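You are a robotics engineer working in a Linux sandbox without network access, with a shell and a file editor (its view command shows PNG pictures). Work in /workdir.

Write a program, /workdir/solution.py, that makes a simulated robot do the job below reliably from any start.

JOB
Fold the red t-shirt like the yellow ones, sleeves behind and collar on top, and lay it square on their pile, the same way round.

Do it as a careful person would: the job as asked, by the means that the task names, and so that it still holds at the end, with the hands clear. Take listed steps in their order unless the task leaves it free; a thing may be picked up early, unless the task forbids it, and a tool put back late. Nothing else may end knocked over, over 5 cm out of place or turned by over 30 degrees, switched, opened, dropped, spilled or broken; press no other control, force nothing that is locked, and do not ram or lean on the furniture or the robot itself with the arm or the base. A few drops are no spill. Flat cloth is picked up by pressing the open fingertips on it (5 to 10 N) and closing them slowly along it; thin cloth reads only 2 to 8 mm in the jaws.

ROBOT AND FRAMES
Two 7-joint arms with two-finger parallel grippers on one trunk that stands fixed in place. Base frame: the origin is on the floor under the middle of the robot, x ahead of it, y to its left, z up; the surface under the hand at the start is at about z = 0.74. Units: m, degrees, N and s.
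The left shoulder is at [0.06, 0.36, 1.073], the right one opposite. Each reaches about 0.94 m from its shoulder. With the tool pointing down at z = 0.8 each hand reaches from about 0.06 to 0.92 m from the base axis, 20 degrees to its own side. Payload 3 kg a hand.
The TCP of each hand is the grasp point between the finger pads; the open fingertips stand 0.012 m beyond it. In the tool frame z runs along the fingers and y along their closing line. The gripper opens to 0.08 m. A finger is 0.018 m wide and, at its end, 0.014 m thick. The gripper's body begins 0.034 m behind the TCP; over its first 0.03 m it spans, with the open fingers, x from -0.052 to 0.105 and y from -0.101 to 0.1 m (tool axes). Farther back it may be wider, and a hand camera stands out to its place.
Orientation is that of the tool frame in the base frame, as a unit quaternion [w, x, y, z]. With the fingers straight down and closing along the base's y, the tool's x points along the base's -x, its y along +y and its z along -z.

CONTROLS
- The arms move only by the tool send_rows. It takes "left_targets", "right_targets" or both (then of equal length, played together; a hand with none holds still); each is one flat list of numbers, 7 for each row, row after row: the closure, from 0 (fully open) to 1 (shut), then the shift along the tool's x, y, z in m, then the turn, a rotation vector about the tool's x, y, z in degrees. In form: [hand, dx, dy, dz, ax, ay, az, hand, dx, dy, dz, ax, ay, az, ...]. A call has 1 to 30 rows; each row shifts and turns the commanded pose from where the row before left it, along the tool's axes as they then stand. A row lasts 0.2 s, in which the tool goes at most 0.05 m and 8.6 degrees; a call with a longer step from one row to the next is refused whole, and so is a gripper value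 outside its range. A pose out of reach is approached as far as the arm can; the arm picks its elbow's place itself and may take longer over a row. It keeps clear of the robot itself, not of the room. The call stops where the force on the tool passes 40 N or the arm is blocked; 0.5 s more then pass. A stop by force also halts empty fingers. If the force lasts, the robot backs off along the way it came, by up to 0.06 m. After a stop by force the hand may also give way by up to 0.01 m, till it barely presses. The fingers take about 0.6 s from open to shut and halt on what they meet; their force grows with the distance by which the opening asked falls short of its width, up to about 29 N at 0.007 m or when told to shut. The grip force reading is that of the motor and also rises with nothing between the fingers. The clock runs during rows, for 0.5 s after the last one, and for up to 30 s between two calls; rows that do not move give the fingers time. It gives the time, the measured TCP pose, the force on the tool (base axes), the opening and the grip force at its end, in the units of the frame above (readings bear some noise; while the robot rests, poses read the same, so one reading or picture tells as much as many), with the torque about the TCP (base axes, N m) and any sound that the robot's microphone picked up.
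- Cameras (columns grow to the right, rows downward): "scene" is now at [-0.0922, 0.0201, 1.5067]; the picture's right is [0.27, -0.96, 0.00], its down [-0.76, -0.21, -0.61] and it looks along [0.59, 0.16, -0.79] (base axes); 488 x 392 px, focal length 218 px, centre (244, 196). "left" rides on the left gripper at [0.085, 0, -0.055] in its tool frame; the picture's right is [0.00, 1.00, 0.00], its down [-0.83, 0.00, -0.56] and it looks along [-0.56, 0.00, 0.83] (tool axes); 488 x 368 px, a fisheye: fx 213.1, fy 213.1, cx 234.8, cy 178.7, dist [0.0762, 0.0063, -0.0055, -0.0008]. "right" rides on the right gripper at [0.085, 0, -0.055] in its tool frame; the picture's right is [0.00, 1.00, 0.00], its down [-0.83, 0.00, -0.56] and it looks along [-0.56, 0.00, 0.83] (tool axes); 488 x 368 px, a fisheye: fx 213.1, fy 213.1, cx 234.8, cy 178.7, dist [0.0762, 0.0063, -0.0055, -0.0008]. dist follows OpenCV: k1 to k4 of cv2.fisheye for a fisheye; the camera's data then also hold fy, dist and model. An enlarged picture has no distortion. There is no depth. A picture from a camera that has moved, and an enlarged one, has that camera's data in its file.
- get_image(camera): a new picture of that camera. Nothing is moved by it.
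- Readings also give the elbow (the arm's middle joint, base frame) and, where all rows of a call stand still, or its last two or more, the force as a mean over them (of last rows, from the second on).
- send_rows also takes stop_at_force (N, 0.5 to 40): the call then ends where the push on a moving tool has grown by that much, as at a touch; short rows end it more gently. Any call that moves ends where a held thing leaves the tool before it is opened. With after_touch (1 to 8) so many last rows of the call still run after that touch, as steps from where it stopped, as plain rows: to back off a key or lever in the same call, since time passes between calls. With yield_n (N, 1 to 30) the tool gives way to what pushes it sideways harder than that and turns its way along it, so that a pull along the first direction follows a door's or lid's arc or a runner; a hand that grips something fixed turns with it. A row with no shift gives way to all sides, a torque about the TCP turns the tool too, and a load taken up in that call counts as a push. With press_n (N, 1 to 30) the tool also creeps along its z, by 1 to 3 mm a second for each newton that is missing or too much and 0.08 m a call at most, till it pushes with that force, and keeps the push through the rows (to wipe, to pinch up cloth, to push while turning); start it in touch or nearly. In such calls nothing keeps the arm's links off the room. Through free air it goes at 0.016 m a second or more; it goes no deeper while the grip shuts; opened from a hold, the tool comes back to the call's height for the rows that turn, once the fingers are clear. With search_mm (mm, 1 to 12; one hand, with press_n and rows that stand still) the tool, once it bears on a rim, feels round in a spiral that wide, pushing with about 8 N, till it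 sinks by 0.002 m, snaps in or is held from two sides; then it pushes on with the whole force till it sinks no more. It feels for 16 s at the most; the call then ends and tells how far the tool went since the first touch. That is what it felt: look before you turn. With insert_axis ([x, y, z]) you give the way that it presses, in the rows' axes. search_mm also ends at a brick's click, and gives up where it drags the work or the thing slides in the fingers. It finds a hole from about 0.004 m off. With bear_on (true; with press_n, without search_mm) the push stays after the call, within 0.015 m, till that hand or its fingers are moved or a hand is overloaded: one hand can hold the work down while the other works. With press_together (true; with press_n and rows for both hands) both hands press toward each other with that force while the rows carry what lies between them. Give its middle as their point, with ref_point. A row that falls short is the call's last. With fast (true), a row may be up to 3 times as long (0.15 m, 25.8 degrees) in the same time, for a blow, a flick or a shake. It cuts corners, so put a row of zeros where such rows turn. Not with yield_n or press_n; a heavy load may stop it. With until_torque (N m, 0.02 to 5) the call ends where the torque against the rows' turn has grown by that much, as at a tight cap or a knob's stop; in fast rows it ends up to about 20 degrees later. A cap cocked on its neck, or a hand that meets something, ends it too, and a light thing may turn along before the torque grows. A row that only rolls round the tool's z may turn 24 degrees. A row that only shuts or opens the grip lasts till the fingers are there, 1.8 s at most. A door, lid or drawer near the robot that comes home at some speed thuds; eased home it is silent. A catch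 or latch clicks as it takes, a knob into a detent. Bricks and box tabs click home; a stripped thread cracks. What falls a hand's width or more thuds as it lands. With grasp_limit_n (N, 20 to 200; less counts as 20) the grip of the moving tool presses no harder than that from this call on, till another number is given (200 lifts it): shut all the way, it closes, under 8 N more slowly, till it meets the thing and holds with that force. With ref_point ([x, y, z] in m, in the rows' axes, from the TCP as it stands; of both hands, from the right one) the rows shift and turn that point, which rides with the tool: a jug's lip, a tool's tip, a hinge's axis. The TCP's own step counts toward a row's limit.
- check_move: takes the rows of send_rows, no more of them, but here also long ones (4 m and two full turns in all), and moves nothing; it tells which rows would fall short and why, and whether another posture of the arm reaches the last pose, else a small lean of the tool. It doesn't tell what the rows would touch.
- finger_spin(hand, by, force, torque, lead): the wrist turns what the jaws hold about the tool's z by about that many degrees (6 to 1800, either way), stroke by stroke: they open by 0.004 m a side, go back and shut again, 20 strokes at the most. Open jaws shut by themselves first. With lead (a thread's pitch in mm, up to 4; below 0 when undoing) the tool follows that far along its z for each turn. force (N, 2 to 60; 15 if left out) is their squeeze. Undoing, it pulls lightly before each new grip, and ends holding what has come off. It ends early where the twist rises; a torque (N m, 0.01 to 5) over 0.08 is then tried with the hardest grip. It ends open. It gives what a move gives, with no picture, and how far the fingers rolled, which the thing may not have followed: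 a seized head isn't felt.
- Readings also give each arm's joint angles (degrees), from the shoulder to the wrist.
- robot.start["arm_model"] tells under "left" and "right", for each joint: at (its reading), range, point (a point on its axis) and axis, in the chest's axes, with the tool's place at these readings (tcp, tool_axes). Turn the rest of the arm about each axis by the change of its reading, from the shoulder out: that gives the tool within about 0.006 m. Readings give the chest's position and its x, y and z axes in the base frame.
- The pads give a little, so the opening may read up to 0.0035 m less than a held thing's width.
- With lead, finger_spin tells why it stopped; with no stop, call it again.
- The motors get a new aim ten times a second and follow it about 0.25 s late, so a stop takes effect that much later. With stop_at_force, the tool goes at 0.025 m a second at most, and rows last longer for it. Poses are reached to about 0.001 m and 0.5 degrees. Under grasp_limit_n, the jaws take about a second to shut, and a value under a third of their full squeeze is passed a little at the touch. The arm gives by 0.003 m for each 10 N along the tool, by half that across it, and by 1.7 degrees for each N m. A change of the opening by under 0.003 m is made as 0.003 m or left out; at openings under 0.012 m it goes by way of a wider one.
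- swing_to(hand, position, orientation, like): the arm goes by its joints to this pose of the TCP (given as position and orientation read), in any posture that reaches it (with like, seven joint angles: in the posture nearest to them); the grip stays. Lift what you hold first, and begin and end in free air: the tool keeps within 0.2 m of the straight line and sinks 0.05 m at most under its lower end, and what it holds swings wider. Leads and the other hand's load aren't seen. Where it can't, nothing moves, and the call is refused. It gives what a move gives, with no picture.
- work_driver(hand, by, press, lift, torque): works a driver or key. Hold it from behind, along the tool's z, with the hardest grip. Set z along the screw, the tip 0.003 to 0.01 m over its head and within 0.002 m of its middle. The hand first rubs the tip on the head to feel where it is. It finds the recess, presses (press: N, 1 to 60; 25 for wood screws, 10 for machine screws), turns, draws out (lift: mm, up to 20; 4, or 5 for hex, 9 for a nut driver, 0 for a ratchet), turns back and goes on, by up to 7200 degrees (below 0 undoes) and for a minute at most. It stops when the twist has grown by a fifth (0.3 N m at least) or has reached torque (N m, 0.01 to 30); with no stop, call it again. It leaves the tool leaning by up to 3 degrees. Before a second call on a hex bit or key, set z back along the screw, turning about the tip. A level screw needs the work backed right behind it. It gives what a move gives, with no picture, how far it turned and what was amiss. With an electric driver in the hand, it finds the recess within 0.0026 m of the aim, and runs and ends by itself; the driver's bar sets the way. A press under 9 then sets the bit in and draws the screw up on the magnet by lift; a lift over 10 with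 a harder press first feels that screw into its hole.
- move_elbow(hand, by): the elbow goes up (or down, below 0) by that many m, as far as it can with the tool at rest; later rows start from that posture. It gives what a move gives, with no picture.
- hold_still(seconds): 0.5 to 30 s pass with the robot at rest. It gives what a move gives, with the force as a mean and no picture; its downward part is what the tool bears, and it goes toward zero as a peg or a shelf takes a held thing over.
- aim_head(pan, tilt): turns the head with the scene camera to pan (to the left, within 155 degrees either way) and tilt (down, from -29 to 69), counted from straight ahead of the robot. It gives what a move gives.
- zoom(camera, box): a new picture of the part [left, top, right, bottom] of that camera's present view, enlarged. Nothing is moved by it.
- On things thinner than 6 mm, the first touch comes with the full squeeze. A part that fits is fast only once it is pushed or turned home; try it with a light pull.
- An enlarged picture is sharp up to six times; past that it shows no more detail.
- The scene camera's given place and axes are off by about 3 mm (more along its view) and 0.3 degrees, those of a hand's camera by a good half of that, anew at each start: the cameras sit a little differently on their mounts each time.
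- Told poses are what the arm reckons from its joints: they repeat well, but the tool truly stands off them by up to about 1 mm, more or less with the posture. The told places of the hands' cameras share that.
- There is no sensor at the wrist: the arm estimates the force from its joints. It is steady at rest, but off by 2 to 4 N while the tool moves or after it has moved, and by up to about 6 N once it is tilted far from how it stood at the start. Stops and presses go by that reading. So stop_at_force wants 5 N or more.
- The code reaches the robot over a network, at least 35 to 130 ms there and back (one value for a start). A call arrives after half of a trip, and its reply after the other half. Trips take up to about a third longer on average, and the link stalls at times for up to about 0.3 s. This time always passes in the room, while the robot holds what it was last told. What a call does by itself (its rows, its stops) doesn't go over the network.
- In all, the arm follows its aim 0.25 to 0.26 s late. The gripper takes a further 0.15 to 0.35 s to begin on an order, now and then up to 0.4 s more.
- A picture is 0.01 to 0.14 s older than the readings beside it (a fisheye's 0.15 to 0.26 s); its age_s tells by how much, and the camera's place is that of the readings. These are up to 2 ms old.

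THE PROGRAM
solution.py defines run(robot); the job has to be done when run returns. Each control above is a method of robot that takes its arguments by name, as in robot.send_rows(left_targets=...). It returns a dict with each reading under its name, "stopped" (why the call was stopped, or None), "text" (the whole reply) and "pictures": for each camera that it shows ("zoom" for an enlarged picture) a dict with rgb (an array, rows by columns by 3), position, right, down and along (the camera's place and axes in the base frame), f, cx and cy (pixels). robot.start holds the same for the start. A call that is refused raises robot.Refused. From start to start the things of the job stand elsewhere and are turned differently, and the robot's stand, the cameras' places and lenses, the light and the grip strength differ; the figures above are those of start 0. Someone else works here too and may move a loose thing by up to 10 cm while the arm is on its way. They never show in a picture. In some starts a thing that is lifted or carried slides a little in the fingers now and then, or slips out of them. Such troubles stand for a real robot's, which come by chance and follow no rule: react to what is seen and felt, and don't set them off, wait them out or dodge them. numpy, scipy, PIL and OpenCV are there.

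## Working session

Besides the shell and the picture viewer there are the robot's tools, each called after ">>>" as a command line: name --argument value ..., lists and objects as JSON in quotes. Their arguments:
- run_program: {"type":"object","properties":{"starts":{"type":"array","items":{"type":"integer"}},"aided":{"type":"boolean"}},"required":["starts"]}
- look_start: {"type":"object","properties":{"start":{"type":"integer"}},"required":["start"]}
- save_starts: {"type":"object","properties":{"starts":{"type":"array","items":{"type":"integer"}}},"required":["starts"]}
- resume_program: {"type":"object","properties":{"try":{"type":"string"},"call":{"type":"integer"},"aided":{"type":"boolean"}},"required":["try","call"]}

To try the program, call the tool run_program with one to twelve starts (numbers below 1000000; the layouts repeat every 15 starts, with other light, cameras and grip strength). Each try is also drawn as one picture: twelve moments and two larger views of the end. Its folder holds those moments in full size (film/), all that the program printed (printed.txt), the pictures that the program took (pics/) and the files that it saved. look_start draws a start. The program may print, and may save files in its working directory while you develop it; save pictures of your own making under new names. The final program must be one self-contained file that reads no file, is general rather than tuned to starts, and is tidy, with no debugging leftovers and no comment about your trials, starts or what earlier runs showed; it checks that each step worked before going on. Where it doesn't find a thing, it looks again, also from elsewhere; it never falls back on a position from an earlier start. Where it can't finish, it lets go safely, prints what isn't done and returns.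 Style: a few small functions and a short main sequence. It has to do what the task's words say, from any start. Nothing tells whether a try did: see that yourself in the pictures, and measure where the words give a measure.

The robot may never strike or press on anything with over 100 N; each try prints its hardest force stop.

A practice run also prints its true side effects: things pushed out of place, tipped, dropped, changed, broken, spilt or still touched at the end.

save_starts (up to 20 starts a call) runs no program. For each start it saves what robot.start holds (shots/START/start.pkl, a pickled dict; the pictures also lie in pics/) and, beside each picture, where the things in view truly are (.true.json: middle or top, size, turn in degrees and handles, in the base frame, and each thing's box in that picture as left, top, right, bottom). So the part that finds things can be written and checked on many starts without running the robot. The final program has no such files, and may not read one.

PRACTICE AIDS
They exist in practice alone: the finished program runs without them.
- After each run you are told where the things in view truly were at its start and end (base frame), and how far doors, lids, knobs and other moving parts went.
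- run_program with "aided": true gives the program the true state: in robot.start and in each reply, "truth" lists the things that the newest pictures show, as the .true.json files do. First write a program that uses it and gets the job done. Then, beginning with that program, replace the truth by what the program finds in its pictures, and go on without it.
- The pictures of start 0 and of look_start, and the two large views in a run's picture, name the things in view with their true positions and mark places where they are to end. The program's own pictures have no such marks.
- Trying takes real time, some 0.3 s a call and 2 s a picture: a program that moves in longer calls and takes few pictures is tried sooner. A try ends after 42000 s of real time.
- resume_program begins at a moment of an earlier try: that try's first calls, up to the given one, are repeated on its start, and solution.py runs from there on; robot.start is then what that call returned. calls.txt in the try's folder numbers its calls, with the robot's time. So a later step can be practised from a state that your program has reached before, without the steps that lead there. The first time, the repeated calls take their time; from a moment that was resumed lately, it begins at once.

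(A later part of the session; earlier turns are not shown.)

```bash
cd /workdir; cat dev/main.py
```

```text
"""Fold the red t-shirt like the yellow ones and lay it square on their pile.

The shirt lies on its front. Both hands fold its sides in and its collar over onto its hem.
The right hand then turns the bundle round on the table and tows it by a corner up onto the pile.
Places are (x, y) in the base frame, heights count from the table, angles are in degrees.
"""
from collections import namedtuple
from contextlib import suppress

import cv2
import numpy as np
from scipy.spatial.transform import Rotation

TABLE = 0.74
SHOULDER = {"left": np.array([0.06, 0.36]), "right": np.array([0.06, -0.36])}
SIDE = {"left": 1, "right": -1}
REACH = (0.36, 0.76)  # easy distances of an upright hand from its shoulder, seen from above
WRIST = 0.21          # from the TCP to the wrist
FINGERTIP = 0.012     # from the TCP to the fingertips
OPEN = 0.08
UPRIGHT = np.zeros(2)

# lean points to where the wrist leans, and is as long as the angle by which it does.
Pose = namedtuple("Pose", "xy height yaw lean opening")
# A hand's hold on an edge: out points away from the cloth, along the fingers' closing line.
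Grip = namedtuple("Grip", "edge out yaw lean")
# The outer finger starts so far inside the edge, and travels so far toward the inner one.
Pinch = namedtuple("Pinch", "inside gather thickness force")

FLAT_PINCH = Pinch(0.006, 0.033, 0.003, 7)
SHOULDER_PINCH = Pinch(0.005, 0.034, 0.005, 7)
BUNDLE_PINCH = Pinch(-0.006, 0.05, 0.008, 9)
SH = dict(inset=0.02, dip=5, lean=8, end=0.04, short=0.028)
OPT = dict(spin=10, bearing=-135, out=-115, release=0.009, carry=0.025, over=0.008)


class NotDone(Exception):
    """The job cannot be finished."""


def unit(angle):
    return np.array([np.cos(np.radians(angle)), np.sin(np.radians(angle))])


def heading(vector):
    return np.degrees(np.arctan2(vector[1], vector[0]))


def wrap(angle, period=360):
    return (angle + period / 2) % period - period / 2


def turned(vector, angle):
    return np.linalg.norm(vector) * unit(heading(vector) + angle)


# ---------------------------------------------------------------- moving

def position(pose):
    return np.append(pose.xy, TABLE + pose.height)


def orientation(yaw, lean):
    tilt = Rotation.from_rotvec([-lean[1], lean[0], 0], degrees=True)
    return tilt * Rotation.from_euler("yz", [180, yaw], degrees=True)


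def distance(a, b):
    return np.linalg.norm(position(a) - position(b))


def row(a, b):
    """The row of send_rows that leads from one pose to the next."""
    back = orientation(a.yaw, a.lean).inv()
    turn = (back * orientation(b.yaw, b.lean)).as_rotvec(degrees=True)
    return [np.clip(1 - b.opening / OPEN, 0, 1), *back.apply(position(b) - position(a)), *turn]


def easy_lean(hand, places, toward, liked=0):
    """A lean along the given line that keeps the wrist at an easy distance from its shoulder at these places."""
    def strain(angle):
        spans = np.linalg.norm(places + WRIST * np.sin(np.radians(angle)) * unit(toward) - SHOULDER[hand], axis=-1)
        return np.max(abs(spans - np.clip(spans, *REACH))) + 6e-4 * abs(angle - liked)
    return min(range(-18, 26), key=strain) * unit(toward)


class Arms:
    """The two arms, moved through lists of poses."""

    def __init__(self, robot):
        self.robot, self.readings = robot, dict(robot.start)
        self.aim = {hand: Pose(None, None, 0, UPRIGHT, OPEN) for hand in SIDE}

    def pose(self, hand):
        """The measured pose, with the opening last asked for."""
        x, y, z = self.readings[hand + "_position"]
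        tool = Rotation.from_quat(np.roll(self.readings[hand + "_orientation"], -1))
        up = tool.apply([0, 0, -1])
        lean = np.degrees(np.arccos(min(up[2], 1))) * unit(heading(up))
        aim = self.aim[hand]
        yaw = aim.yaw - (orientation(aim.yaw, lean).inv() * tool).as_rotvec(degrees=True)[2]
        return Pose(np.array([x, y]), z - TABLE, yaw, lean, aim.opening)

    def holds(self, hand):
        return self.aim[hand].opening == 0 and self.readings[hand + "_width"] > 0.001

    def move(self, ways, step=0.045, **options):
        """Take each hand through its poses, in step with the other. False if cut short."""
        paths = {hand: [self.pose(hand)] for hand in ways}
        for goals in zip(*ways.values()):
            legs = [(path[-1], goal) for path, goal in zip(paths.values(), goals)]
            count = 1 + int(max(max(distance(a, b) / step, np.hypot(b.yaw - a.yaw, np.linalg.norm(b.lean - a.lean)) / 7.5)
                                for a, b in legs))
            for path, (a, b) in zip(paths.values(), legs):
                path += [Pose(*((1 - t) * p + t * q for p, q in zip(a, b))) for t in np.linspace(0, 1, count + 1)[1:]]
        for first in range(0, len(path) - 1, 30):
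            if not self.play({hand: path[first:first + 31] for hand, path in paths.items()}, options):
                return False
        return True

    def play(self, paths, options):
        targets = {hand + "_targets": [float(v) for a, b in zip(path, path[1:]) for v in row(a, b)]
                   for hand, path in paths.items()}
        self.readings.update(self.robot.send_rows(**targets, **options))
        self.aim.update({hand: path[-1] for hand, path in paths.items()})
        slack = 0.04 if "press_n" in options else 0.012
        return not self.readings["stopped"] and all(distance(self.pose(hand), self.aim[hand]) < slack for hand in paths)

    def swing(self, hand, pose):
        """Go to a pose by the joints, with the elbow up; the arm stays where it is if it finds no way."""
        quaternion = np.roll(orientation(pose.yaw, pose.lean).as_quat(), 1)
        with suppress(self.robot.Refused):
            self.readings.update(self.robot.swing_to(hand=hand, position=position(pose).tolist(),
                                                     orientation=quaternion.tolist(), like=[0, 8, 0, 120, 0, 55, 0]))
            self.aim[hand] = pose

    def progress(self, ways):
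        """The number of the pose in these ways at which the hands stand."""
        return int(np.argmin(np.sum([[distance(self.pose(hand), pose) for pose in way] for hand, way in ways.items()], 0)))


def let_go(arms, directions, opening=0.02, sweep=0.04):
    """Open a little, stroke the pinched pleat out in the given direction, and rise."""
    ways = {}
    for hand, direction in directions.items():
        here = arms.pose(hand)._replace(opening=opening)
        ways[hand] = [here._replace(xy=here.xy + share * sweep * unit(direction)) for share in (0, 0, 0.25, 0.5, 0.75, 1)]
        ways[hand].append(ways[hand][-1]._replace(height=here.height + 0.08))
    arms.move(ways)


def park(arms):
    """Take the hands clear of the cloth and out of the head camera's view, the farther one first."""
    for hand in sorted(SIDE, key=lambda hand: -arms.pose(hand).xy[0]):
        here = arms.pose(hand)
        home = Pose(np.array([0.62, SIDE[hand] * 0.32]), 0.27, 0, UPRIGHT, max(here.opening, 0.02))
        clear = here._replace(xy=here.xy + 0.25 * (home.xy - here.xy), height=max(here.height, 0.16))
        if not arms.move({hand: [clear, home]}) or np.abs(arms.readings[hand + "_joint angles"])[[0, 2, 4]].max() > 60:
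            arms.swing(hand, home)


# ---------------------------------------------------------------- seeing

def project(picture, xy, height):
    """The pixels at which these places show in a picture."""
    ray = np.concatenate([xy, np.full(xy.shape[:-1] + (1,), TABLE + height)], -1) - picture["position"]
    x, y, z = (ray @ picture[axis] for axis in ("right", "down", "along"))
    if "dist" in picture:
        radius = np.hypot(x, y) + 1e-12
        angle = np.arctan2(radius, z)
        scale = angle * np.polyval([*picture["dist"][::-1], 1], angle ** 2) / radius
    else:
        scale = 1 / np.maximum(z, 1e-6)
    return np.stack([picture["cx"] + picture["f"] * scale * x, picture["cy"] + picture["f"] * scale * y], -1)


def colour_mask(rgb, colour):
    r, g, b = cv2.split(cv2.GaussianBlur(rgb.astype(np.float32), (0, 0), 0.8) + 2)
    if colour == "red":
        return (r * b > 1.35 * g * g) & (g < 0.56 * r)
    return (r * b < 0.68 * g * g) & (b < 0.55 * g) & (g < r)


def plan_view(picture, colour, centre, half, height, cell=0.001):
    """Seen from above on a square grid: where the colour is, and what the picture covers."""
    ticks = np.arange(-half, half + cell / 2, cell)
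    pixels = project(picture, np.dstack(np.meshgrid(ticks, ticks)) + centre, height).astype(np.float32)
    seen = np.all((pixels > 1) & (pixels < np.array(picture["rgb"].shape[1::-1]) - 2), -1)
    if "dist" in picture:  # leave out the gripper and the lens's rim
        offset = (pixels - [picture["cx"], picture["cy"]]) / picture["f"]
        seen &= (offset[..., 1] < 0.22) & (np.linalg.norm(offset, axis=-1) < 1.05)
    mask = cv2.remap(colour_mask(picture["rgb"], colour).astype(np.float32), pixels, None, cv2.INTER_LINEAR)
    return (mask > 0.5) & seen, seen


def outline(picture, colour, centre, half, height, cell=0.001):
    """The outline of the largest patch of a colour, or None if none is as large as a garment."""
    mask = plan_view(picture, colour, centre, half, height, cell)[0].astype(np.uint8)
    mask = cv2.morphologyEx(mask, cv2.MORPH_OPEN, np.ones((3, 3), np.uint8))
    contours = cv2.findContours(mask, cv2.RETR_EXTERNAL, cv2.CHAIN_APPROX_NONE)[0]
    contours = [contour for contour in contours if cv2.contourArea(contour) * cell ** 2 > 0.012]
    return max(contours, key=cv2.contourArea)[:, 0] * cell + centre - half if contours else None


def look(robot, camera, colour, height):
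    """Find a colour in a camera's view, and trace its outline in an enlarged picture."""
    picture = robot.get_image(camera=camera)["pictures"][camera]
    points = outline(picture, colour, np.array([0.6, -0.1]), 0.75, height, 0.004)
    if points is None:
        return None
    pixels = project(picture, points, height)
    box = *np.maximum(pixels.min(0) - 12, 0), *np.minimum(pixels.max(0) + 12, picture["rgb"].shape[1::-1])
    enlarged = robot.zoom(camera=camera, box=[int(v) for v in box])["pictures"]["zoom"]
    return outline(enlarged, colour, (points.min(0) + points.max(0)) / 2, np.ptp(points, axis=0).max() / 2 + 0.04, height)


def find(arms, colour, height):
    """Look for a garment with the head camera, turning the head if it doesn't show."""
    for pan in (None, 0, -35, 35):
        if pan is not None:
            park(arms)
            arms.robot.aim_head(pan=pan, tilt=55)
        points = look(arms.robot, "scene", colour, height)
        if points is not None:
            return points
    raise NotDone(f"no {colour} t-shirt is in sight")


def look_down(arms, xy, colour, height):
    """Look at a garment from straight above with the right hand's camera."""
    for _ in range(3):
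        arms.move({"right": [Pose(xy + [0.05, 0], height + 0.24, 0, np.array([25, 0]), OPEN)]})
        points = look(arms.robot, "right", colour, height)
        seen = find(arms, colour, height) if points is None else points
        middle = (seen.min(0) + seen.max(0)) / 2
        if points is not None and np.linalg.norm(middle - xy) < 0.04:
            return points
        xy = middle
    raise NotDone(f"the {colour} t-shirt can't be seen from above")


def hull(points):
    corners = cv2.convexHull(points.astype(np.float32))[:, 0].astype(float)
    return np.vstack([np.linspace(a, b, 1 + int(1000 * np.linalg.norm(b - a)), endpoint=False)
                      for a, b in zip(corners, np.roll(corners, -1, 0))])


class Shape:
    """A garment's outline in its own axes: u runs toward the collar and v to the left of that."""

    def __init__(self, points, about):
        edges = heading((np.roll(points, -12, 0) - np.roll(points, 12, 0)).T)
        yaw = max(range(90), key=lambda angle: np.exp(-(wrap(edges - angle, 90) / 4) ** 2).sum())
        off = wrap(edges - yaw, 90)
        self.yaw = about + wrap(yaw + off[abs(off) < 8].mean() - about, 90)
        self.points, self.along, self.across = points, unit(self.yaw), unit(self.yaw + 90)
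        self.u, self.v = points @ self.along, points @ self.across
        self.length, self.width = np.ptp(self.u), np.ptp(self.v)
        self.middle = self.xy(self.u.min() + self.length / 2, self.v.min() + self.width / 2)

    def xy(self, u, v):
        return u * self.along + v * self.across

    def top(self, v, within=0.004):
        """How far the outline reaches toward the collar at v."""
        return self.u[abs(self.v - v) < within].max(initial=self.u.min())

    def neck(self):
        """The v of the collar's middle, between its two tips."""
        tips = self.v[self.u > self.u.max() - 0.012]
        return (tips.min() + tips.max()) / 2

    def notch(self):
        """How deep the neck's notch is, if the collar is at the end that u points to."""
        v = self.middle @ self.across
        return min(self.top(v - 0.05, 0.02), self.top(v + 0.05, 0.02)) - self.top(v)

    def hem(self):
        """The middle of the end that u points away from."""
        end = self.v[self.u < self.u.min() + 0.04]
        return self.xy(self.u.min(), (end.min() + end.max()) / 2)

    def rim(self, corner, reach, toward):
        """The point of the outline at this distance from a corner, on the given side of it."""
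        ring = self.points[abs(np.linalg.norm(self.points - corner, axis=1) - reach) < 0.002]
        return ring[np.argmax(ring @ toward)]


def by_collar(points):
    """The shape of a garment whose collar shows in its outline."""
    return max((Shape(points, about) for about in (0, 90, 180, -90)), key=Shape.notch)


def edge_shift(picture, shape, xy, height, half, slack=0.025):
    """How far a hand's camera shows the cloth near xy to lie from its outline; None if it doesn't fit."""
    red, seen = plan_view(picture, "red", xy, half, height)
    ignored = cv2.dilate(plan_view(picture, "yellow", xy, half, height)[0].astype(np.uint8), np.ones((7, 7), np.uint8))
    votes = np.where(red, 1, -1) * (seen & (ignored == 0))
    expected = np.full(np.add(red.shape, round(2000 * slack)), -1, np.float32)
    cv2.fillPoly(expected, [np.round((shape.points - xy + half + slack) * 1000).astype(np.int32)], 1)
    fits = cv2.matchTemplate(expected, votes.astype(np.float32), cv2.TM_CCORR) / max(np.count_nonzero(votes), 1)
    ticks = slack - np.arange(len(fits)) / 1000
    shifts = np.dstack(np.meshgrid(ticks, ticks)).reshape(-1, 2)
    best = np.argmax(fits.ravel() - 0.1 / half ** 2 * (shifts ** 2).sum(1))
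    return shifts[best] if fits.flat[best] > 0.8 and abs(shifts[best]).max() < slack - 0.002 else None


def see_pile(arms, xy, height):
    """The pile's shape; its rounded edges are widest a little below its top."""
    return by_collar(look_down(arms, xy, "yellow", height - 0.01))


def survey_pile(arms):
    """Feel how high the pile is, and see its shape from above."""
    points = look_down(arms, find(arms, "yellow", 0.03).mean(0), "yellow", 0.03)
< truncated lines 317-318 >
    arms.move({"right": [above._replace(height=FINGERTIP)]}, step=0.0015, stop_at_force=6)
    height = arms.pose("right").height - FINGERTIP
    if not 0.008 < height < 0.085:
        raise NotDone("the top of the pile was not felt")
    arms.move({"right": [above]})
    return see_pile(arms, above.xy, height), height


# ---------------------------------------------------------------- handling cloth

def pinch_once(arms, shape, grips, how, view):
    """Hover, correct the aim by the hands' cameras, press on the cloth and gather its edge."""
    ways, shifts = {}, {}
    for hand, grip in grips.items():
        tips = grip.edge - (how.inside + how.gather / 2) * unit(grip.out)
        hover = Pose(tips + FINGERTIP * np.radians(grip.lean), how.thickness + 0.045, grip.yaw, grip.lean, how.gather)
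        ways[hand] = [hover._replace(height=0.1), hover, hover]
    if not arms.move(ways):
        return None
    for hand, grip in grips.items():
        picture = arms.robot.get_image(camera=hand)["pictures"][hand]
        shifts[hand] = edge_shift(picture, shape, grip.edge, how.thickness, view)
        if shifts[hand] is None:
            return None
        hover = ways[hand][-1]
        ways[hand] = [hover._replace(xy=hover.xy + shifts[hand], height=how.thickness + rise) for rise in (0.027, 0.018)]
    if not arms.move(ways):
        return None
    # The hand follows the closing fingers, so that the inner one stays where it is.
    openings = [how.gather] * 4 + [*np.linspace(how.gather, 0.01, int(how.gather / 0.0065) + 1)] + [0] * 4
    for hand, grip in grips.items():
        here = arms.pose(hand)
        ways[hand] = [here._replace(xy=here.xy - (how.gather - max(before, 0.004)) / 2 * unit(grip.out), opening=opening)
                      for before, opening in zip(openings, openings[1:])]
    arms.move(ways, press_n=how.force)
    return shifts


def pinch(arms, shape, grips, how, view=0.05):
    """Pinch the cloth with each of these hands; an empty one tries again with a wider bite.

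    Gives where each hand then stands on the shape, or None, with the hands open, if the cloth
    wasn't there or wasn't caught.
    """
    holds = {}
    for _ in range(3):
        shifts = pinch_once(arms, shape, {hand: grips[hand] for hand in grips if hand not in holds}, how, view)
        if shifts is None:
            break
        holds.update({hand: arms.pose(hand).xy - shift for hand, shift in shifts.items() if arms.holds(hand)})
        if len(holds) == len(grips):
            return holds
        how = how._replace(inside=how.inside + 0.003, gather=how.gather + 0.007)
    let_go(arms, {hand: grip.out for hand, grip in grips.items()}, sweep=0)
    return None


def slide(arms, xy, height, shift, turn):
    """Press the right hand's open fingertips on the cloth, and shift and turn it under them; gives the turn made."""
    start = Pose(xy, height + 0.027, -0.75 * turn, UPRIGHT, OPEN)
    pressed = arms.move({"right": [start._replace(height=height + 0.09), start]})
    if pressed:
        arms.move({"right": [start] * 6 + [start._replace(xy=xy + shift, yaw=start.yaw + turn)]}, step=0.012, press_n=OPT["spin"])
    here = arms.pose("right")
    arms.move({"right": [here._replace(height=here.height + 0.09)]})
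    return here.yaw - start.yaw if pressed else 0


# ---------------------------------------------------------------- folding

def loose_edges(shirt, side, line):
    """Grips on the sleeve and the hem's corner, as far as they stick out past a fold line."""
    out = side * (shirt.v - line)
    upper = shirt.u > shirt.u.min() + 0.45 * shirt.length
    far, near = ("left", "right")[::side]
    grips = {}
    for hand, part, end, reach, liked in ((far, upper, 1, 0.037, 8), (near, ~upper, -1, 0.016, 0)):
        loose = part & (out > 0.035)
        if loose.any():
            corner = shirt.points[loose][np.argmax((out + 0.2 * end * shirt.u)[loose])]
            first, edge, last = (shirt.rim(corner, r, -end * shirt.along) for r in (0.01, reach, 0.055))
            slant = np.clip(wrap(heading(last - first) - shirt.yaw, 180), -35, 35)
            landing = edge - 2 * (edge @ shirt.across - line) * shirt.across
            lean = easy_lean(hand, np.array([edge, landing]), shirt.yaw + slant, liked)
            grips[hand] = Grip(edge, shirt.yaw + side * 90 + slant, shirt.yaw + slant, lean)
    return grips


def fold_flap(arms, shirt, side, line, grips):
    """Carry one side of the shirt over the fold line."""
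    holds = pinch(arms, shirt, grips, FLAT_PINCH)
    if holds is None:
        return
    ways, strokes = {}, {}
    for hand, grip in grips.items():
        start, slant = arms.pose(hand), grip.yaw - shirt.yaw
        slack = 0.016 if SIDE[hand] == side else 0.007
        radius = max(side * (holds[hand] @ shirt.across - line) - slack, 0.005)
        ways[hand] = [Pose(start.xy + side * radius * (np.cos(t) - 1) * shirt.across,
                           0.017 + 0.019 * t / np.pi + 0.75 * radius * np.sin(t),
                           shirt.yaw + slant * np.cos(t), turned(grip.lean, slant * (np.cos(t) - 1)), 0)
                      for t in np.linspace(0, np.pi, 13)[1:]]
        strokes[hand] = shirt.yaw - side * 90 - slant
    if not arms.move(ways):  # what one hand has lost is folded in afterwards
        done = arms.progress(ways)
        arms.move({hand: way[done:] for hand, way in ways.items()})
    let_go(arms, strokes)


def fold_sides(arms, width):
    """Fold the sides and sleeves onto the back till nothing sticks out; gives the strip's shape."""
    park(arms)
    shirt = by_collar(find(arms, "red", 0.003))
    if abs(wrap(shirt.yaw)) > 50:
        raise NotDone("the red t-shirt's collar doesn't point away from the robot")
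    for _ in range(7):
        left_fold = np.median(shirt.v[shirt.v > shirt.neck() + width / 3])
        for side, line in ((1, shirt.neck() + width / 2), (-1, left_fold - width)):
            grips = loose_edges(shirt, side, line)
            if grips:
                break
        else:
            return shirt
        fold_flap(arms, shirt, side, line, grips)
        park(arms)
        shirt = Shape(find(arms, "red", 0.003), shirt.yaw)
    raise NotDone("the sides are not folded in")


def spare_reach(hand, xy, direction):
    """How far a hand can go on from xy in this direction; below 0 if xy is out of its reach."""
    arm = xy - SHOULDER[hand]
    return np.sqrt(REACH[1] ** 2 - (arm @ unit(direction + 90)) ** 2) - arm @ unit(direction)


def shoulder_grips(strip):
    upper = strip.v[strip.u > strip.u.max() - 0.06]
    grips = {}
    for hand, side in SIDE.items():
        v = (upper.min() + upper.max()) / 2 + side * max(np.ptp(upper) / 2 - SH["inset"], 0.067)
        lean = SH["dip"] * strip.along + SH["lean"] * side * strip.across
        grips[hand] = Grip(strip.xy(strip.top(v), v), strip.yaw, strip.yaw - side * 90, lean)
    return grips


def arcs_to_hem(starts, offsets, hem, strip):
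    """For each hand, the arc from its start to its place by the hem."""
    ways = {}
    for hand, start in starts.items():
        chord = hem + offsets[hand] - start.xy
        ways[hand] = [Pose(start.xy + chord * (1 - np.cos(t)) / 2,
                           start.height + (SH["end"] - start.height) * t / np.pi + 0.36 * np.linalg.norm(chord) * np.sin(t),
                           start.yaw, SH["lean"] * SIDE[hand] * strip.across - 14 * max(np.cos(t), 0) * strip.along, 0)
                      for t in np.linspace(0, np.pi, 19)]
    return ways


def fold_over(arms, strip):
    """Carry the shoulders over onto the hem; False, with the strip laid out again, if that fails."""
    grips = shoulder_grips(strip)
    spare = min(spare_reach(hand, grip.edge, strip.yaw) for hand, grip in grips.items())
    if spare < -0.042:
        slide(arms, strip.hem() + 0.03 * strip.along, 0.003, (spare + 0.02) * strip.along, 0)
        return False
    holds = pinch(arms, strip, grips, SHOULDER_PINCH)
    if holds is None:
        return False
    # The strip is first drawn away from the robot, so that the hands end in easy reach.
    draw = np.clip(min(0.4 - strip.hem()[0], spare + 0.095), 0, 0.15) * strip.along
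    between = (holds["left"] + holds["right"]) / 2
    lifted = {hand: arms.pose(hand)._replace(height=0.028) for hand in SIDE}
    starts = {hand: pose._replace(xy=pose.xy + draw) for hand, pose in lifted.items()}
    offsets = {hand: pose.xy - holds[hand] + strip.xy(SH["short"], (holds[hand] - between) @ strip.across) for hand, pose in lifted.items()}
    ways = arcs_to_hem(starts, offsets, strip.hem() + draw, strip)
    if arms.move({hand: [lifted[hand]] + way[:7] for hand, way in ways.items()}, step=0.035):
        points = look(arms.robot, "scene", "red", 0.003)
        hem = None if points is None else Shape(points, strip.yaw).hem()
        say("hem", hem, "expected", strip.hem() + draw, "draw", draw)
        if hem is not None and np.linalg.norm(hem - strip.hem() - draw) < 0.05:
            ways = arcs_to_hem(starts, offsets, hem, strip)
        if arms.move({hand: way[7:] for hand, way in ways.items()}, step=0.035) and all(map(arms.holds, SIDE)):
            let_go(arms, dict.fromkeys(SIDE, strip.yaw + 180), sweep=0.05)
            return True
    done = arms.progress(ways)
    arms.move({hand: way[done:0:-1] + [way[0]] for hand, way in ways.items()}, step=0.035)
    let_go(arms, dict.fromkeys(SIDE, strip.yaw), sweep=0.02)
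    return False


def fold_in_half(arms, strip, pile):
    """Fold the strip so that its collar lies on top; gives the bundle's shape."""
    for _ in range(5):
        folded = fold_over(arms, strip)
        park(arms)
        points = find(arms, "red", 0.008 if folded else 0.003)
        strip = Shape(points, strip.yaw)
        if strip.length < 1.5 * pile.length:
            break
    if not folded or abs(strip.length - pile.length) > 0.05 or abs(strip.width - pile.width) > 0.05:
        raise NotDone("the shirt is not folded to the pile's size")
    return Shape(hull(points), strip.yaw + 180)


# ---------------------------------------------------------------- stacking

def see_bundle(arms, about):
    """The bundle's shape, with its collar at the end that points most nearly this way."""
    park(arms)
    points = hull(find(arms, "red", 0.008))
    bundle = max(Shape(points, 0), Shape(points, 90), key=lambda shape: shape.length)
    return Shape(points, about + wrap(bundle.yaw - about, 180))


def corner_grip(shape, lean=0):
    """The grip on the right end of a folded shirt's fold, and the point that it comes to hold."""
    bearings = wrap(heading((shape.points - shape.middle).T) - shape.yaw - OPT["bearing"])
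    edge, out = shape.points[np.argmin(abs(bearings))], shape.yaw + OPT["out"]
    return Grip(edge, out, out + 90, 5 * unit(out) + lean * unit(out + 90)), edge - 0.041 * unit(out)


def staging(pile):
    """The place and heading from which the bundle is towed: in line with the pile's diagonal, as far as reach allows."""
    line = heading(pile.middle - corner_grip(pile)[1])
    for swing in range(0, 70, 2):
        spot = pile.middle + 0.38 * unit(line + swing)
        if np.linalg.norm(spot - SHOULDER["right"]) < 0.73:
            break
    return spot, pile.yaw + 2 * swing


def cart_track(bundle, pile, lead):
    """The middles and turns that bring the bundle onto the pile; it trails like a cart with an axle behind its middle."""
    last = lead + pile.yaw - bundle.yaw
    start, end = bundle.middle - 0.07 * unit(lead), pile.middle + (OPT["over"] - 0.07) * unit(last)
    span, t = 0.75 * np.linalg.norm(end - start), np.linspace(0, 1, 17)[:, None]
    bend = end - span / 3 * unit(last)
    curve = (1 - t) ** 2 * ((1 + 2 * t) * start + t * span * unit(lead)) + t ** 2 * ((3 - 2 * t) * bend - (1 - t) * span * unit(last))
    axle = np.vstack([curve, np.linspace(bend, end, 6)[1:]])
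    headings = np.r_[lead, heading(np.gradient(axle, axis=0)[1:].T)]
    return [(xy + 0.07 * unit(angle), wrap(angle - lead)) for xy, angle in zip(axle, headings)]


def tow(arms, bundle, pile, height):
    """Tow the bundle by its corner up onto the pile; False if it was lost on the way."""
    there, landing = corner_grip(pile)
    lean = easy_lean("right", np.array([landing, landing + 0.045 * unit(there.out)]), there.yaw) @ unit(there.yaw)
    grip, held = corner_grip(bundle, lean)
    floor = height * (cv2.pointPolygonTest(pile.points.astype(np.float32), tuple(held), False) > 0)
    holds = pinch(arms, bundle, {"right": grip}, BUNDLE_PINCH._replace(thickness=BUNDLE_PINCH.thickness + floor), view=0.12)
    if holds is None:
        return False
    start, lever = arms.pose("right"), holds["right"] - bundle.middle
    way, track = [], cart_track(bundle, pile, heading(lever))
    for share, (middle, turn) in zip(np.linspace(0, 1, len(track)), track):
        xy = middle + turned(lever, turn) + (1 - share) * (start.xy - holds["right"])
        over_pile = np.interp(np.linalg.norm(track[-1][0] - middle), [0, 0.11], [OPT["release"], OPT["carry"]])
        rise = min(0.012 + 0.7 * np.linalg.norm(xy - start.xy), height - floor + over_pile)
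        tilt = (1 - share) * start.lean + share * lean * unit(grip.yaw)
        way.append(Pose(xy, start.height + rise, start.yaw + turn, turned(tilt, turn), 0))
    arrived = arms.move({"right": way}, step=0.025) and arms.holds("right")
    let_go(arms, {"right": there.out}, 0.03, 0.045 if arrived else 0)
    return arrived


def put_on_pile(arms, bundle, pile, height):
    """Turn the bundle round beside the pile and tow it up; gives the pile's shape as last seen."""
    for _ in range(6):
        apart = np.linalg.norm(bundle.middle - pile.middle) > 0.28
        if apart:
            pile = see_pile(arms, pile.middle, height)
        spot, yaw = staging(pile)
        turn = wrap(yaw - bundle.yaw + 90) - 90
        if apart and (abs(turn) > 20 or np.linalg.norm(spot - bundle.middle) > 0.07):
            turn = slide(arms, bundle.middle, 0.008, spot - bundle.middle, turn)
        elif tow(arms, bundle, pile, height):
            return pile
        else:
            turn = wrap(pile.yaw - bundle.yaw) / 2
        bundle = see_bundle(arms, bundle.yaw + turn)
    raise NotDone("the folded shirt is not on the pile")


def check_square(arms, pile, height):
    bundle = Shape(hull(look_down(arms, pile.middle, "red", height + 0.008)), pile.yaw)
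    if np.linalg.norm(pile.middle - bundle.middle) > 0.02 or abs(pile.yaw - bundle.yaw) > 8:
        raise NotDone("the folded shirt doesn't lie square on the pile")


def run(robot):
    arms = Arms(robot)
    try:
        pile, height = survey_pile(arms)
        strip = fold_sides(arms, pile.width - 0.005)
        bundle = fold_in_half(arms, strip, pile)
        pile = put_on_pile(arms, bundle, pile, height)
        check_square(arms, pile, height)
    except (NotDone, robot.Refused) as reason:
        print("Not done:", reason)
        let_go(arms, dict.fromkeys(SIDE, 0), sweep=0)
    park(arms)
```

```bash
cd /workdir; cat dev/log.py; echo ------; cat dev/v6.py; echo ------; cat dev/fake.py; ls runs | tail -30
```

```text
# ---- development hooks
import time as _time
np.set_printoptions(precision=4, suppress=True, linewidth=170)
_log = open('log.txt', 'a'); _T0 = _time.time()
def say(*a): print(*a, file=_log, flush=True)
def _state(arms, hands=SIDE):
    r = arms.readings
    return ' | '.join(f"{h[0].upper()} {np.round(r[h+'_position'], 3)} w={1000*r[h+'_width']:.1f} g={r[h+'_grip_force']:.0f} Fz={r[h+'_force'][2]} q={[int(v) for v in r[h+'_joint angles']]}" for h in hands)
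def _shape(s): return f"mid={s.middle} yaw={s.yaw:.1f} L={s.length:.3f} W={s.width:.3f}"
def _wrap(name, after):
    f = globals()[name]
    def g(*a, **k):
        r = f(*a, **k); after(r, *a, **k); return r
    globals()[name] = g
_play = Arms.play
def _logged(self, paths, options):
    ok = _play(self, paths, options)
    say(f"  [{self.readings['time']} {_time.time()-_T0:.0f}s n={len(next(iter(paths.values())))-1} {'press' if 'press_n' in options else ''}]", _state(self, paths), '' if ok else f"FAILED {str(self.readings['stopped'])[:90]} {self.readings.get('text', '')[:300]!r} aim={[np.round(position(p[-1]), 3) for p in paths.values()]}")
    return ok
Arms.play = _logged
_wrap('edge_shift', lambda r, *a, **k: say('shift', r))
_wrap('pinch_once', lambda r, arms, shape, grips, how, view: (say('pinch', tuple(round(v, 3) for v in how), {h: (round(1000*arms.readings[h+'_width'], 1), round(arms.readings[h+'_grip_force']), np.round(g.lean).tolist()) for h, g in grips.items()}, '' if r else 'ABORTED'), [arms.robot.zoom(camera=h, box=[135, 130, 335, 290]) for h in grips if r and how.thickness > 0.004]))
_wrap('survey_pile', lambda r, arms: say('pile', _shape(r[0]), 'notch', round(r[0].notch(), 3), 'height', round(r[1], 4)))
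_wrap('fold_sides', lambda s, *a: say('strip', _shape(s), 'widths', np.array([np.ptp(s.v[abs(s.u - s.u.min() - d) < 0.004]) for d in (0.02, 0.1, 0.2, 0.3, 0.39)]), 'neck off', round(s.neck() - s.middle @ s.across, 3)))
_wrap('fold_flap', lambda r, arms, shirt, side, line, grips: say('flap', side, list(grips)))
_wrap('fold_over', lambda r, *a: say('fold_over', r))
_wrap('fold_in_half', lambda s, *a: say('bundle', _shape(s)))
def _truth(arms, tag):
    t = arms.robot.get_image(camera='right' if tag == 'end' else 'scene').get('truth')
    for x in t or []:
        say('true', tag, x['name'][:10], {k: v for k, v in x.items() if k in ('centre', 'yaw', 'corners', 'own_corners', 'top_z', 'neck', 'lies_open')})
_wrap('tow', lambda r, arms, b, p, h: say('towed', r, 'from', _shape(b), 'to', _shape(p)))
_wrap('slide', lambda r, arms, xy, h, shift, turn: say('slid', xy, 'by', shift, round(turn, 1), 'made', round(r, 1)))
_wrap('see_bundle', lambda s, arms, about: (say('staged', _shape(s), 'about', round(about)), _truth(arms, 'staged')))
_wrap('look_down', lambda r, arms, xy, colour, h: colour == 'red' and (say('on pile', _shape(Shape(hull(r), 0))), _truth(arms, 'end')))
_wrap('park', lambda r, arms: None)
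_swing = Arms.swing
def _swung(self, hand, pose):
    _swing(self, hand, pose); say('  swung', _state(self, [hand]))
Arms.swing = _swung
XS = [0.537, 0.494, 0.553, 0.502, 0.522, 0.526, 0.565, 0.547, 0.505, 0.536, 0.539, 0.506, 0.599, 0.479, 0.52]
_run = run
def run(robot):
    if 'truth' in robot.start:
        t = robot.start['truth']; n = int(np.argmin(np.abs(np.array(XS) - [x for x in t if 'red' in x['name']][0]['centre'][0])))
        say('layout', n, [(x['centre'], x['yaw'] + 90) for x in t if 'yellow' in x['name']])
        vary(n)
    _run(robot)
    robot.zoom(camera='scene', box=[300, 130, 470, 290])
------
def vary(n):
    global SHOULDER_PINCH
    G = dict(A=(-140, -140), B=(-135, -115), C=(-135, -90), D=(-128, -110))
    S = [((0.006, 0.034, 0.005, 7), dict(dip=5, lean=5)), ((0.010, 0.032, 0.005, 10), dict(dip=5, lean=5)),
         ((0.004, 0.030, 0.005, 7), dict(dip=5, lean=8)), ((0.010, 0.030, 0.005, 7), dict(dip=8, lean=5))]
    g, s, release, carry = {10: ('B', 0, .008, .025), 11: ('C', 1, .012, .025), 1: ('D', 2, .008, .04), 6: ('B', 3, .012, .04),
                            3: ('A', 0, .012, .025), 7: ('D', 1, .008, .025), 8: ('C', 3, .008, .04), 12: ('A', 1, .008, .04), 13: ('B', 2, .008, .025),
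                            0: ('B', 3, .008, .025), 5: ('D', 0, .012, .04), 14: ('A', 2, .008, .025)}.get(n, ('B', 0, .008, .025))
    SHOULDER_PINCH = Pinch(*S[s][0]); SH.update(S[s][1])
    OPT.update(bearing=G[g][0], out=G[g][1], release=release, carry=carry)
    say('variant', g, s, SHOULDER_PINCH, SH, OPT)
------
"""Kinematic stand-in: checks row limits and the program's flow on drawn outlines."""
import sys,pickle,json,os,copy,numpy as np,cv2
from scipy.spatial.transform import Rotation as Rot
def u2(d): return np.array([np.cos(np.radians(d)),np.sin(np.radians(d))])
HALF=[(0,.1665),(.26,.1665),(.247,.203),(.337,.256),(.432,.068),(.447,.053),(.43,0)]
FOLD=[(0,.09),(.425,.09),(.432,.068),(.447,.053),(.43,0)]
def both(l,r): return np.array(l+[(u,-v) for u,v in r[::-1]])
B=[(-.113,.09),(.092,.09),(.098,.068),(.113,.053),(.098,0)]; B=both(B,B)
def yaw_of(R): x=R.apply([0,1,0]); return np.degrees(np.arctan2(x[1],x[0]))
class Fake:
    class Refused(Exception): pass
    def __init__(s,i,aided=True):
        s.start=pickle.load(open(f'/workdir/shots/{i}/start.pkl','rb'))
        s.T=json.load(open(f'/workdir/shots/{i}/pics/000_scene.true.json'))['things']; s.start['truth']=s.T
        c=np.array(s.T[0]['own_corners']); s.o=(c[0]+c[1])[:2]/2; d=np.array(s.T[0]['neck'][:2])-s.o; s.yaw=np.degrees(np.arctan2(d[1],d[0]))
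        s.r={k:v for k,v in s.start.items() if k not in('pictures','arm_model')}; s.stage=0; s.t=0; s.calls=0; s.Y=max(s.T[1:3],key=lambda t:t['centre'][2])
        s.P={h:np.array(s.r[h+'_position']) for h in('left','right')}
        s.R={h:Rot.from_quat(np.roll(s.r[h+'_orientation'],-1)) for h in s.P}; s.c={h:0 for h in s.P}; s.trace=[]; s.where={}; s.bad={}; s.span={h:[9,0] for h in s.P}
        s.start['pictures']={n:s.render(s.cam(n)) for n in ('scene','left','right')}
    def polys(s):
        M=np.array([u2(s.yaw),u2(s.yaw+90)]); Y=s.Y; MY=np.array([u2(Y['yaw']+90),u2(Y['yaw']+180)])
        out=[(B@MY+Y['centre'][:2],0.782,(190,152,62))]
        if s.stage<3: p=[both(HALF,HALF),both(FOLD,HALF),both(FOLD,FOLD)][s.stage]@M+s.o; z=0.743
        else: p=B@M+s.o; z=0.79 if np.linalg.norm(s.o-Y['centre'][:2])<0.1 else 0.748
        return out+[(p,z,(160,62,52))]
    def cam(s,n):
        c={k:v for k,v in s.start['pictures'][n].items()}
        if n!='scene':
            R=s.R[n]; c.update(position=s.P[n]+R.apply([0.085,0,-0.055]),right=R.apply([0,1,0]),down=R.apply([-0.827,0,-0.562]),along=R.apply([-0.562,0,0.827]))
        return c
    def render(s,c):
        h,w=c['rgb'].shape[:2]; X,Y=np.meshgrid(np.arange(w),np.arange(h)); x=(X-c['cx'])/c['f']; y=(Y-c['cy'])/c['f']; z=np.ones_like(x)
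        if 'dist' in c:
            td=np.hypot(x,y)+1e-9; th=td.copy(); k=c['dist']
            for _ in range(8): th=np.minimum(td/(1+k[0]*th**2+k[1]*th**4+k[2]*th**6+k[3]*th**8),1.5)
            x,y,z=x/td*np.sin(th),y/td*np.sin(th),np.cos(th)
        D=x[...,None]*c['right']+y[...,None]*c['down']+z[...,None]*c['along']; im=np.empty((h,w,3),np.uint8); im[:]=(170,126,78)
        for p,zz,col in s.polys():
            t=(zz-c['position'][2])/np.minimum(D[...,2],-1e-3); W=c['position'][:2]+t[...,None]*D[...,:2]
            g=np.zeros((2000,2000),np.uint8); cv2.fillPoly(g,[np.round((p+1)*1000).astype(np.int32)],1)
            m=cv2.remap(g,((W[...,0]+1)*1000).astype(np.float32),((W[...,1]+1)*1000).astype(np.float32),cv2.INTER_NEAREST)>0
            im[m]=col
        c['rgb']=im; return c
    def links(s,h):
        z=s.R[h].apply([0,0,1]); S=np.array([0.06,0.36 if h=='left' else -0.36,1.073]); a=s.P[h]-0.207*z; d=a-S; d-=z*(d@z); W=a-0.088*d/np.linalg.norm(d)
        e=W-S; L=min(np.linalg.norm(e),0.718); e/=np.linalg.norm(e); n=np.array([0,0,1])-e*e[2]; n/=np.linalg.norm(n); x=(L*L+0.3266**2-0.3928**2)/(2*L)
        E=S+e*x+n*np.sqrt(max(0.3266**2-x*x,0)); t=np.linspace(0,1,12)[:,None]; k=np.cross([0,0,1],e); k/=np.linalg.norm(k)
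        return np.vstack([E+(W-E)*t,W+k*(0.08*t-0.02)]),s.P[h]-z*(0.1+0.17*t)
    def gap(s):
        (a,b),(c,d)=s.links('left'),s.links('right'); f=lambda p,q:np.linalg.norm(p[:,None]-q[None],axis=2).min()
        return min(f(a,d),f(b,c),f(a,c))
    def reply(s,**k):
        s.calls+=1
        for h in s.P:
            s.r[h+'_position']=list(s.P[h]); s.r[h+'_orientation']=list(np.roll(s.R[h].as_quat(),1)); s.r[h+'_width']=max(0.08*(1-s.c[h]),0.003); s.r[h+'_grip_force']=25.0*(s.c[h]>0.99)
        s.r['time']=round(s.t,1); return {**s.r,'stopped':None,'pictures':{},'truth':s.T,**k}
    def get_image(s,camera): return s.reply(pictures={camera:s.render(s.cam(camera))})
    def zoom(s,camera,box):
        c=s.cam(camera); c.pop('dist',None); k=0.9*min(488/(box[2]-box[0]),392/(box[3]-box[1])); assert k>0
        c.update(f=c['f']*k,cx=(c['cx']-(box[0]+box[2])/2)*k+244,cy=(c['cy']-(box[1]+box[3])/2)*k+196,rgb=np.zeros((392,488,3)))
        return s.reply(pictures={'zoom':s.render(c)})
    def hold_still(s,seconds): s.t+=seconds; return s.reply()
    def aim_head(s,pan,tilt): return s.reply()
    def swing_to(s,hand,position,orientation,like): s.P[hand]=np.array(position); s.R[hand]=Rot.from_quat(np.roll(orientation,-1)); return s.reply()
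    def send_rows(s,left_targets=None,right_targets=None,fast=False,**kw):
        rows={h:np.reshape(t,(-1,7)) for h,t in(('left',left_targets),('right',right_targets)) if t is not None}
        n={len(r) for r in rows.values()}; assert len(n)==1; n=n.pop(); assert 1<=n<=30; opened=False
        for i in range(n):
            for h,r in rows.items():
                c,d,a=r[i,0],r[i,1:4],r[i,4:]; k=3 if fast else 1
                assert 0<=c<=1,c; assert np.linalg.norm(d)<=0.05*k,(h,i,d); assert np.linalg.norm(a)<=8.6*k,(h,i,a)
                p,y=s.P[h][:2],yaw_of(s.R[h]); s.P[h]=s.P[h]+s.R[h].apply(d); s.R[h]=s.R[h]*Rot.from_rotvec(a,degrees=True)
                if ('press_n' in kw and c==0) or (s.stage>=3 and 'press_n' not in kw and c>0.99):
                    t=(yaw_of(s.R[h])-y+180)%360-180; s.o=s.P[h][:2]+(s.o-p)@np.array([u2(t),u2(t+90)]); s.yaw+=t
                if s.c[h]>0.99 and c<0.99:
                    opened=True; s.at=np.mean([s.P[x][:2] for x in rows],0)
                s.c[h]=c
                if h==list(rows)[-1]:
                    g=s.gap(); k=(s.stage,'X','gap',True)
                    if g<0.15: s.bad[k]=min(s.bad.get(k,g),g)
                    if g<0.135 and '-g' in sys.argv and s.bad[k]==g: s.where[k[0]]=(round(g,3),s.calls,i,n,list(rows),np.round(s.P['left'],2).tolist(),np.round(s.P['right'],2).tolist())
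                w=np.linalg.norm((s.P[h]+s.R[h].apply([0,0,-0.21]))[:2]-[0.06,0.36 if h=='left' else -0.36]); s.span[h]=[min(s.span[h][0],w),max(s.span[h][1],w)]
                if (w<0.335 or w>0.77) and s.t>6: k=(s.stage,h[0],'shut' if c>.99 else 'open',w>.5); s.bad[k]=(max if w>.5 else min)(s.bad.get(k,w),round(w,2))
                if 'stop_at_force' in kw and s.P[h][2]<0.795: return s.reply(stopped='touch')
            s.t+=0.2; s.trace.append((s.t,{h:(s.P[h].copy(),s.R[h]) for h in s.P}))
        if opened and s.stage==2: s.o=s.at+0.085*u2(s.yaw); s.yaw+=180
        s.stage+=opened; s.t+=0.6; return s.reply()
if __name__=='__main__':
    os.chdir('/tmp'); src=open('/workdir/solution.py').read(); verbose='-v' in sys.argv
    for a in sys.argv[1:]:
        if a[0]=='-': continue
        open('log.txt','w').close(); g={}; exec(src,g); r=Fake(int(a)); g['run'](r)
        print('==',a,'time',round(r.t),'calls',r.calls,'stage',r.stage,' '.join(f'{k[0]}{k[1]}-{k[2]}:{v:.2f}' for k,v in r.bad.items()),'end off',np.round(r.o-r.Y['centre'][:2],3),round((r.yaw-r.Y['yaw']-90+180)%360-180,1))
        for k,v in r.where.items(): print('     ',k,v)
        if verbose: print(''.join(l for l in open('log.txt') if l[0] not in ' ['))
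006_start12
006_start14
006_start2
006_start5
006_start6
006_start7
007_start0
007_start1
007_start10
007_start12
007_start14
007_start2
007_start3
007_start4
007_start5
007_start6
007_start7
007_start8
008_start15
008_start16
008_start17
008_start18
008_start19
008_start21
008_start22
008_start23
008_start24
008_start25
008_start27
008_start28
```

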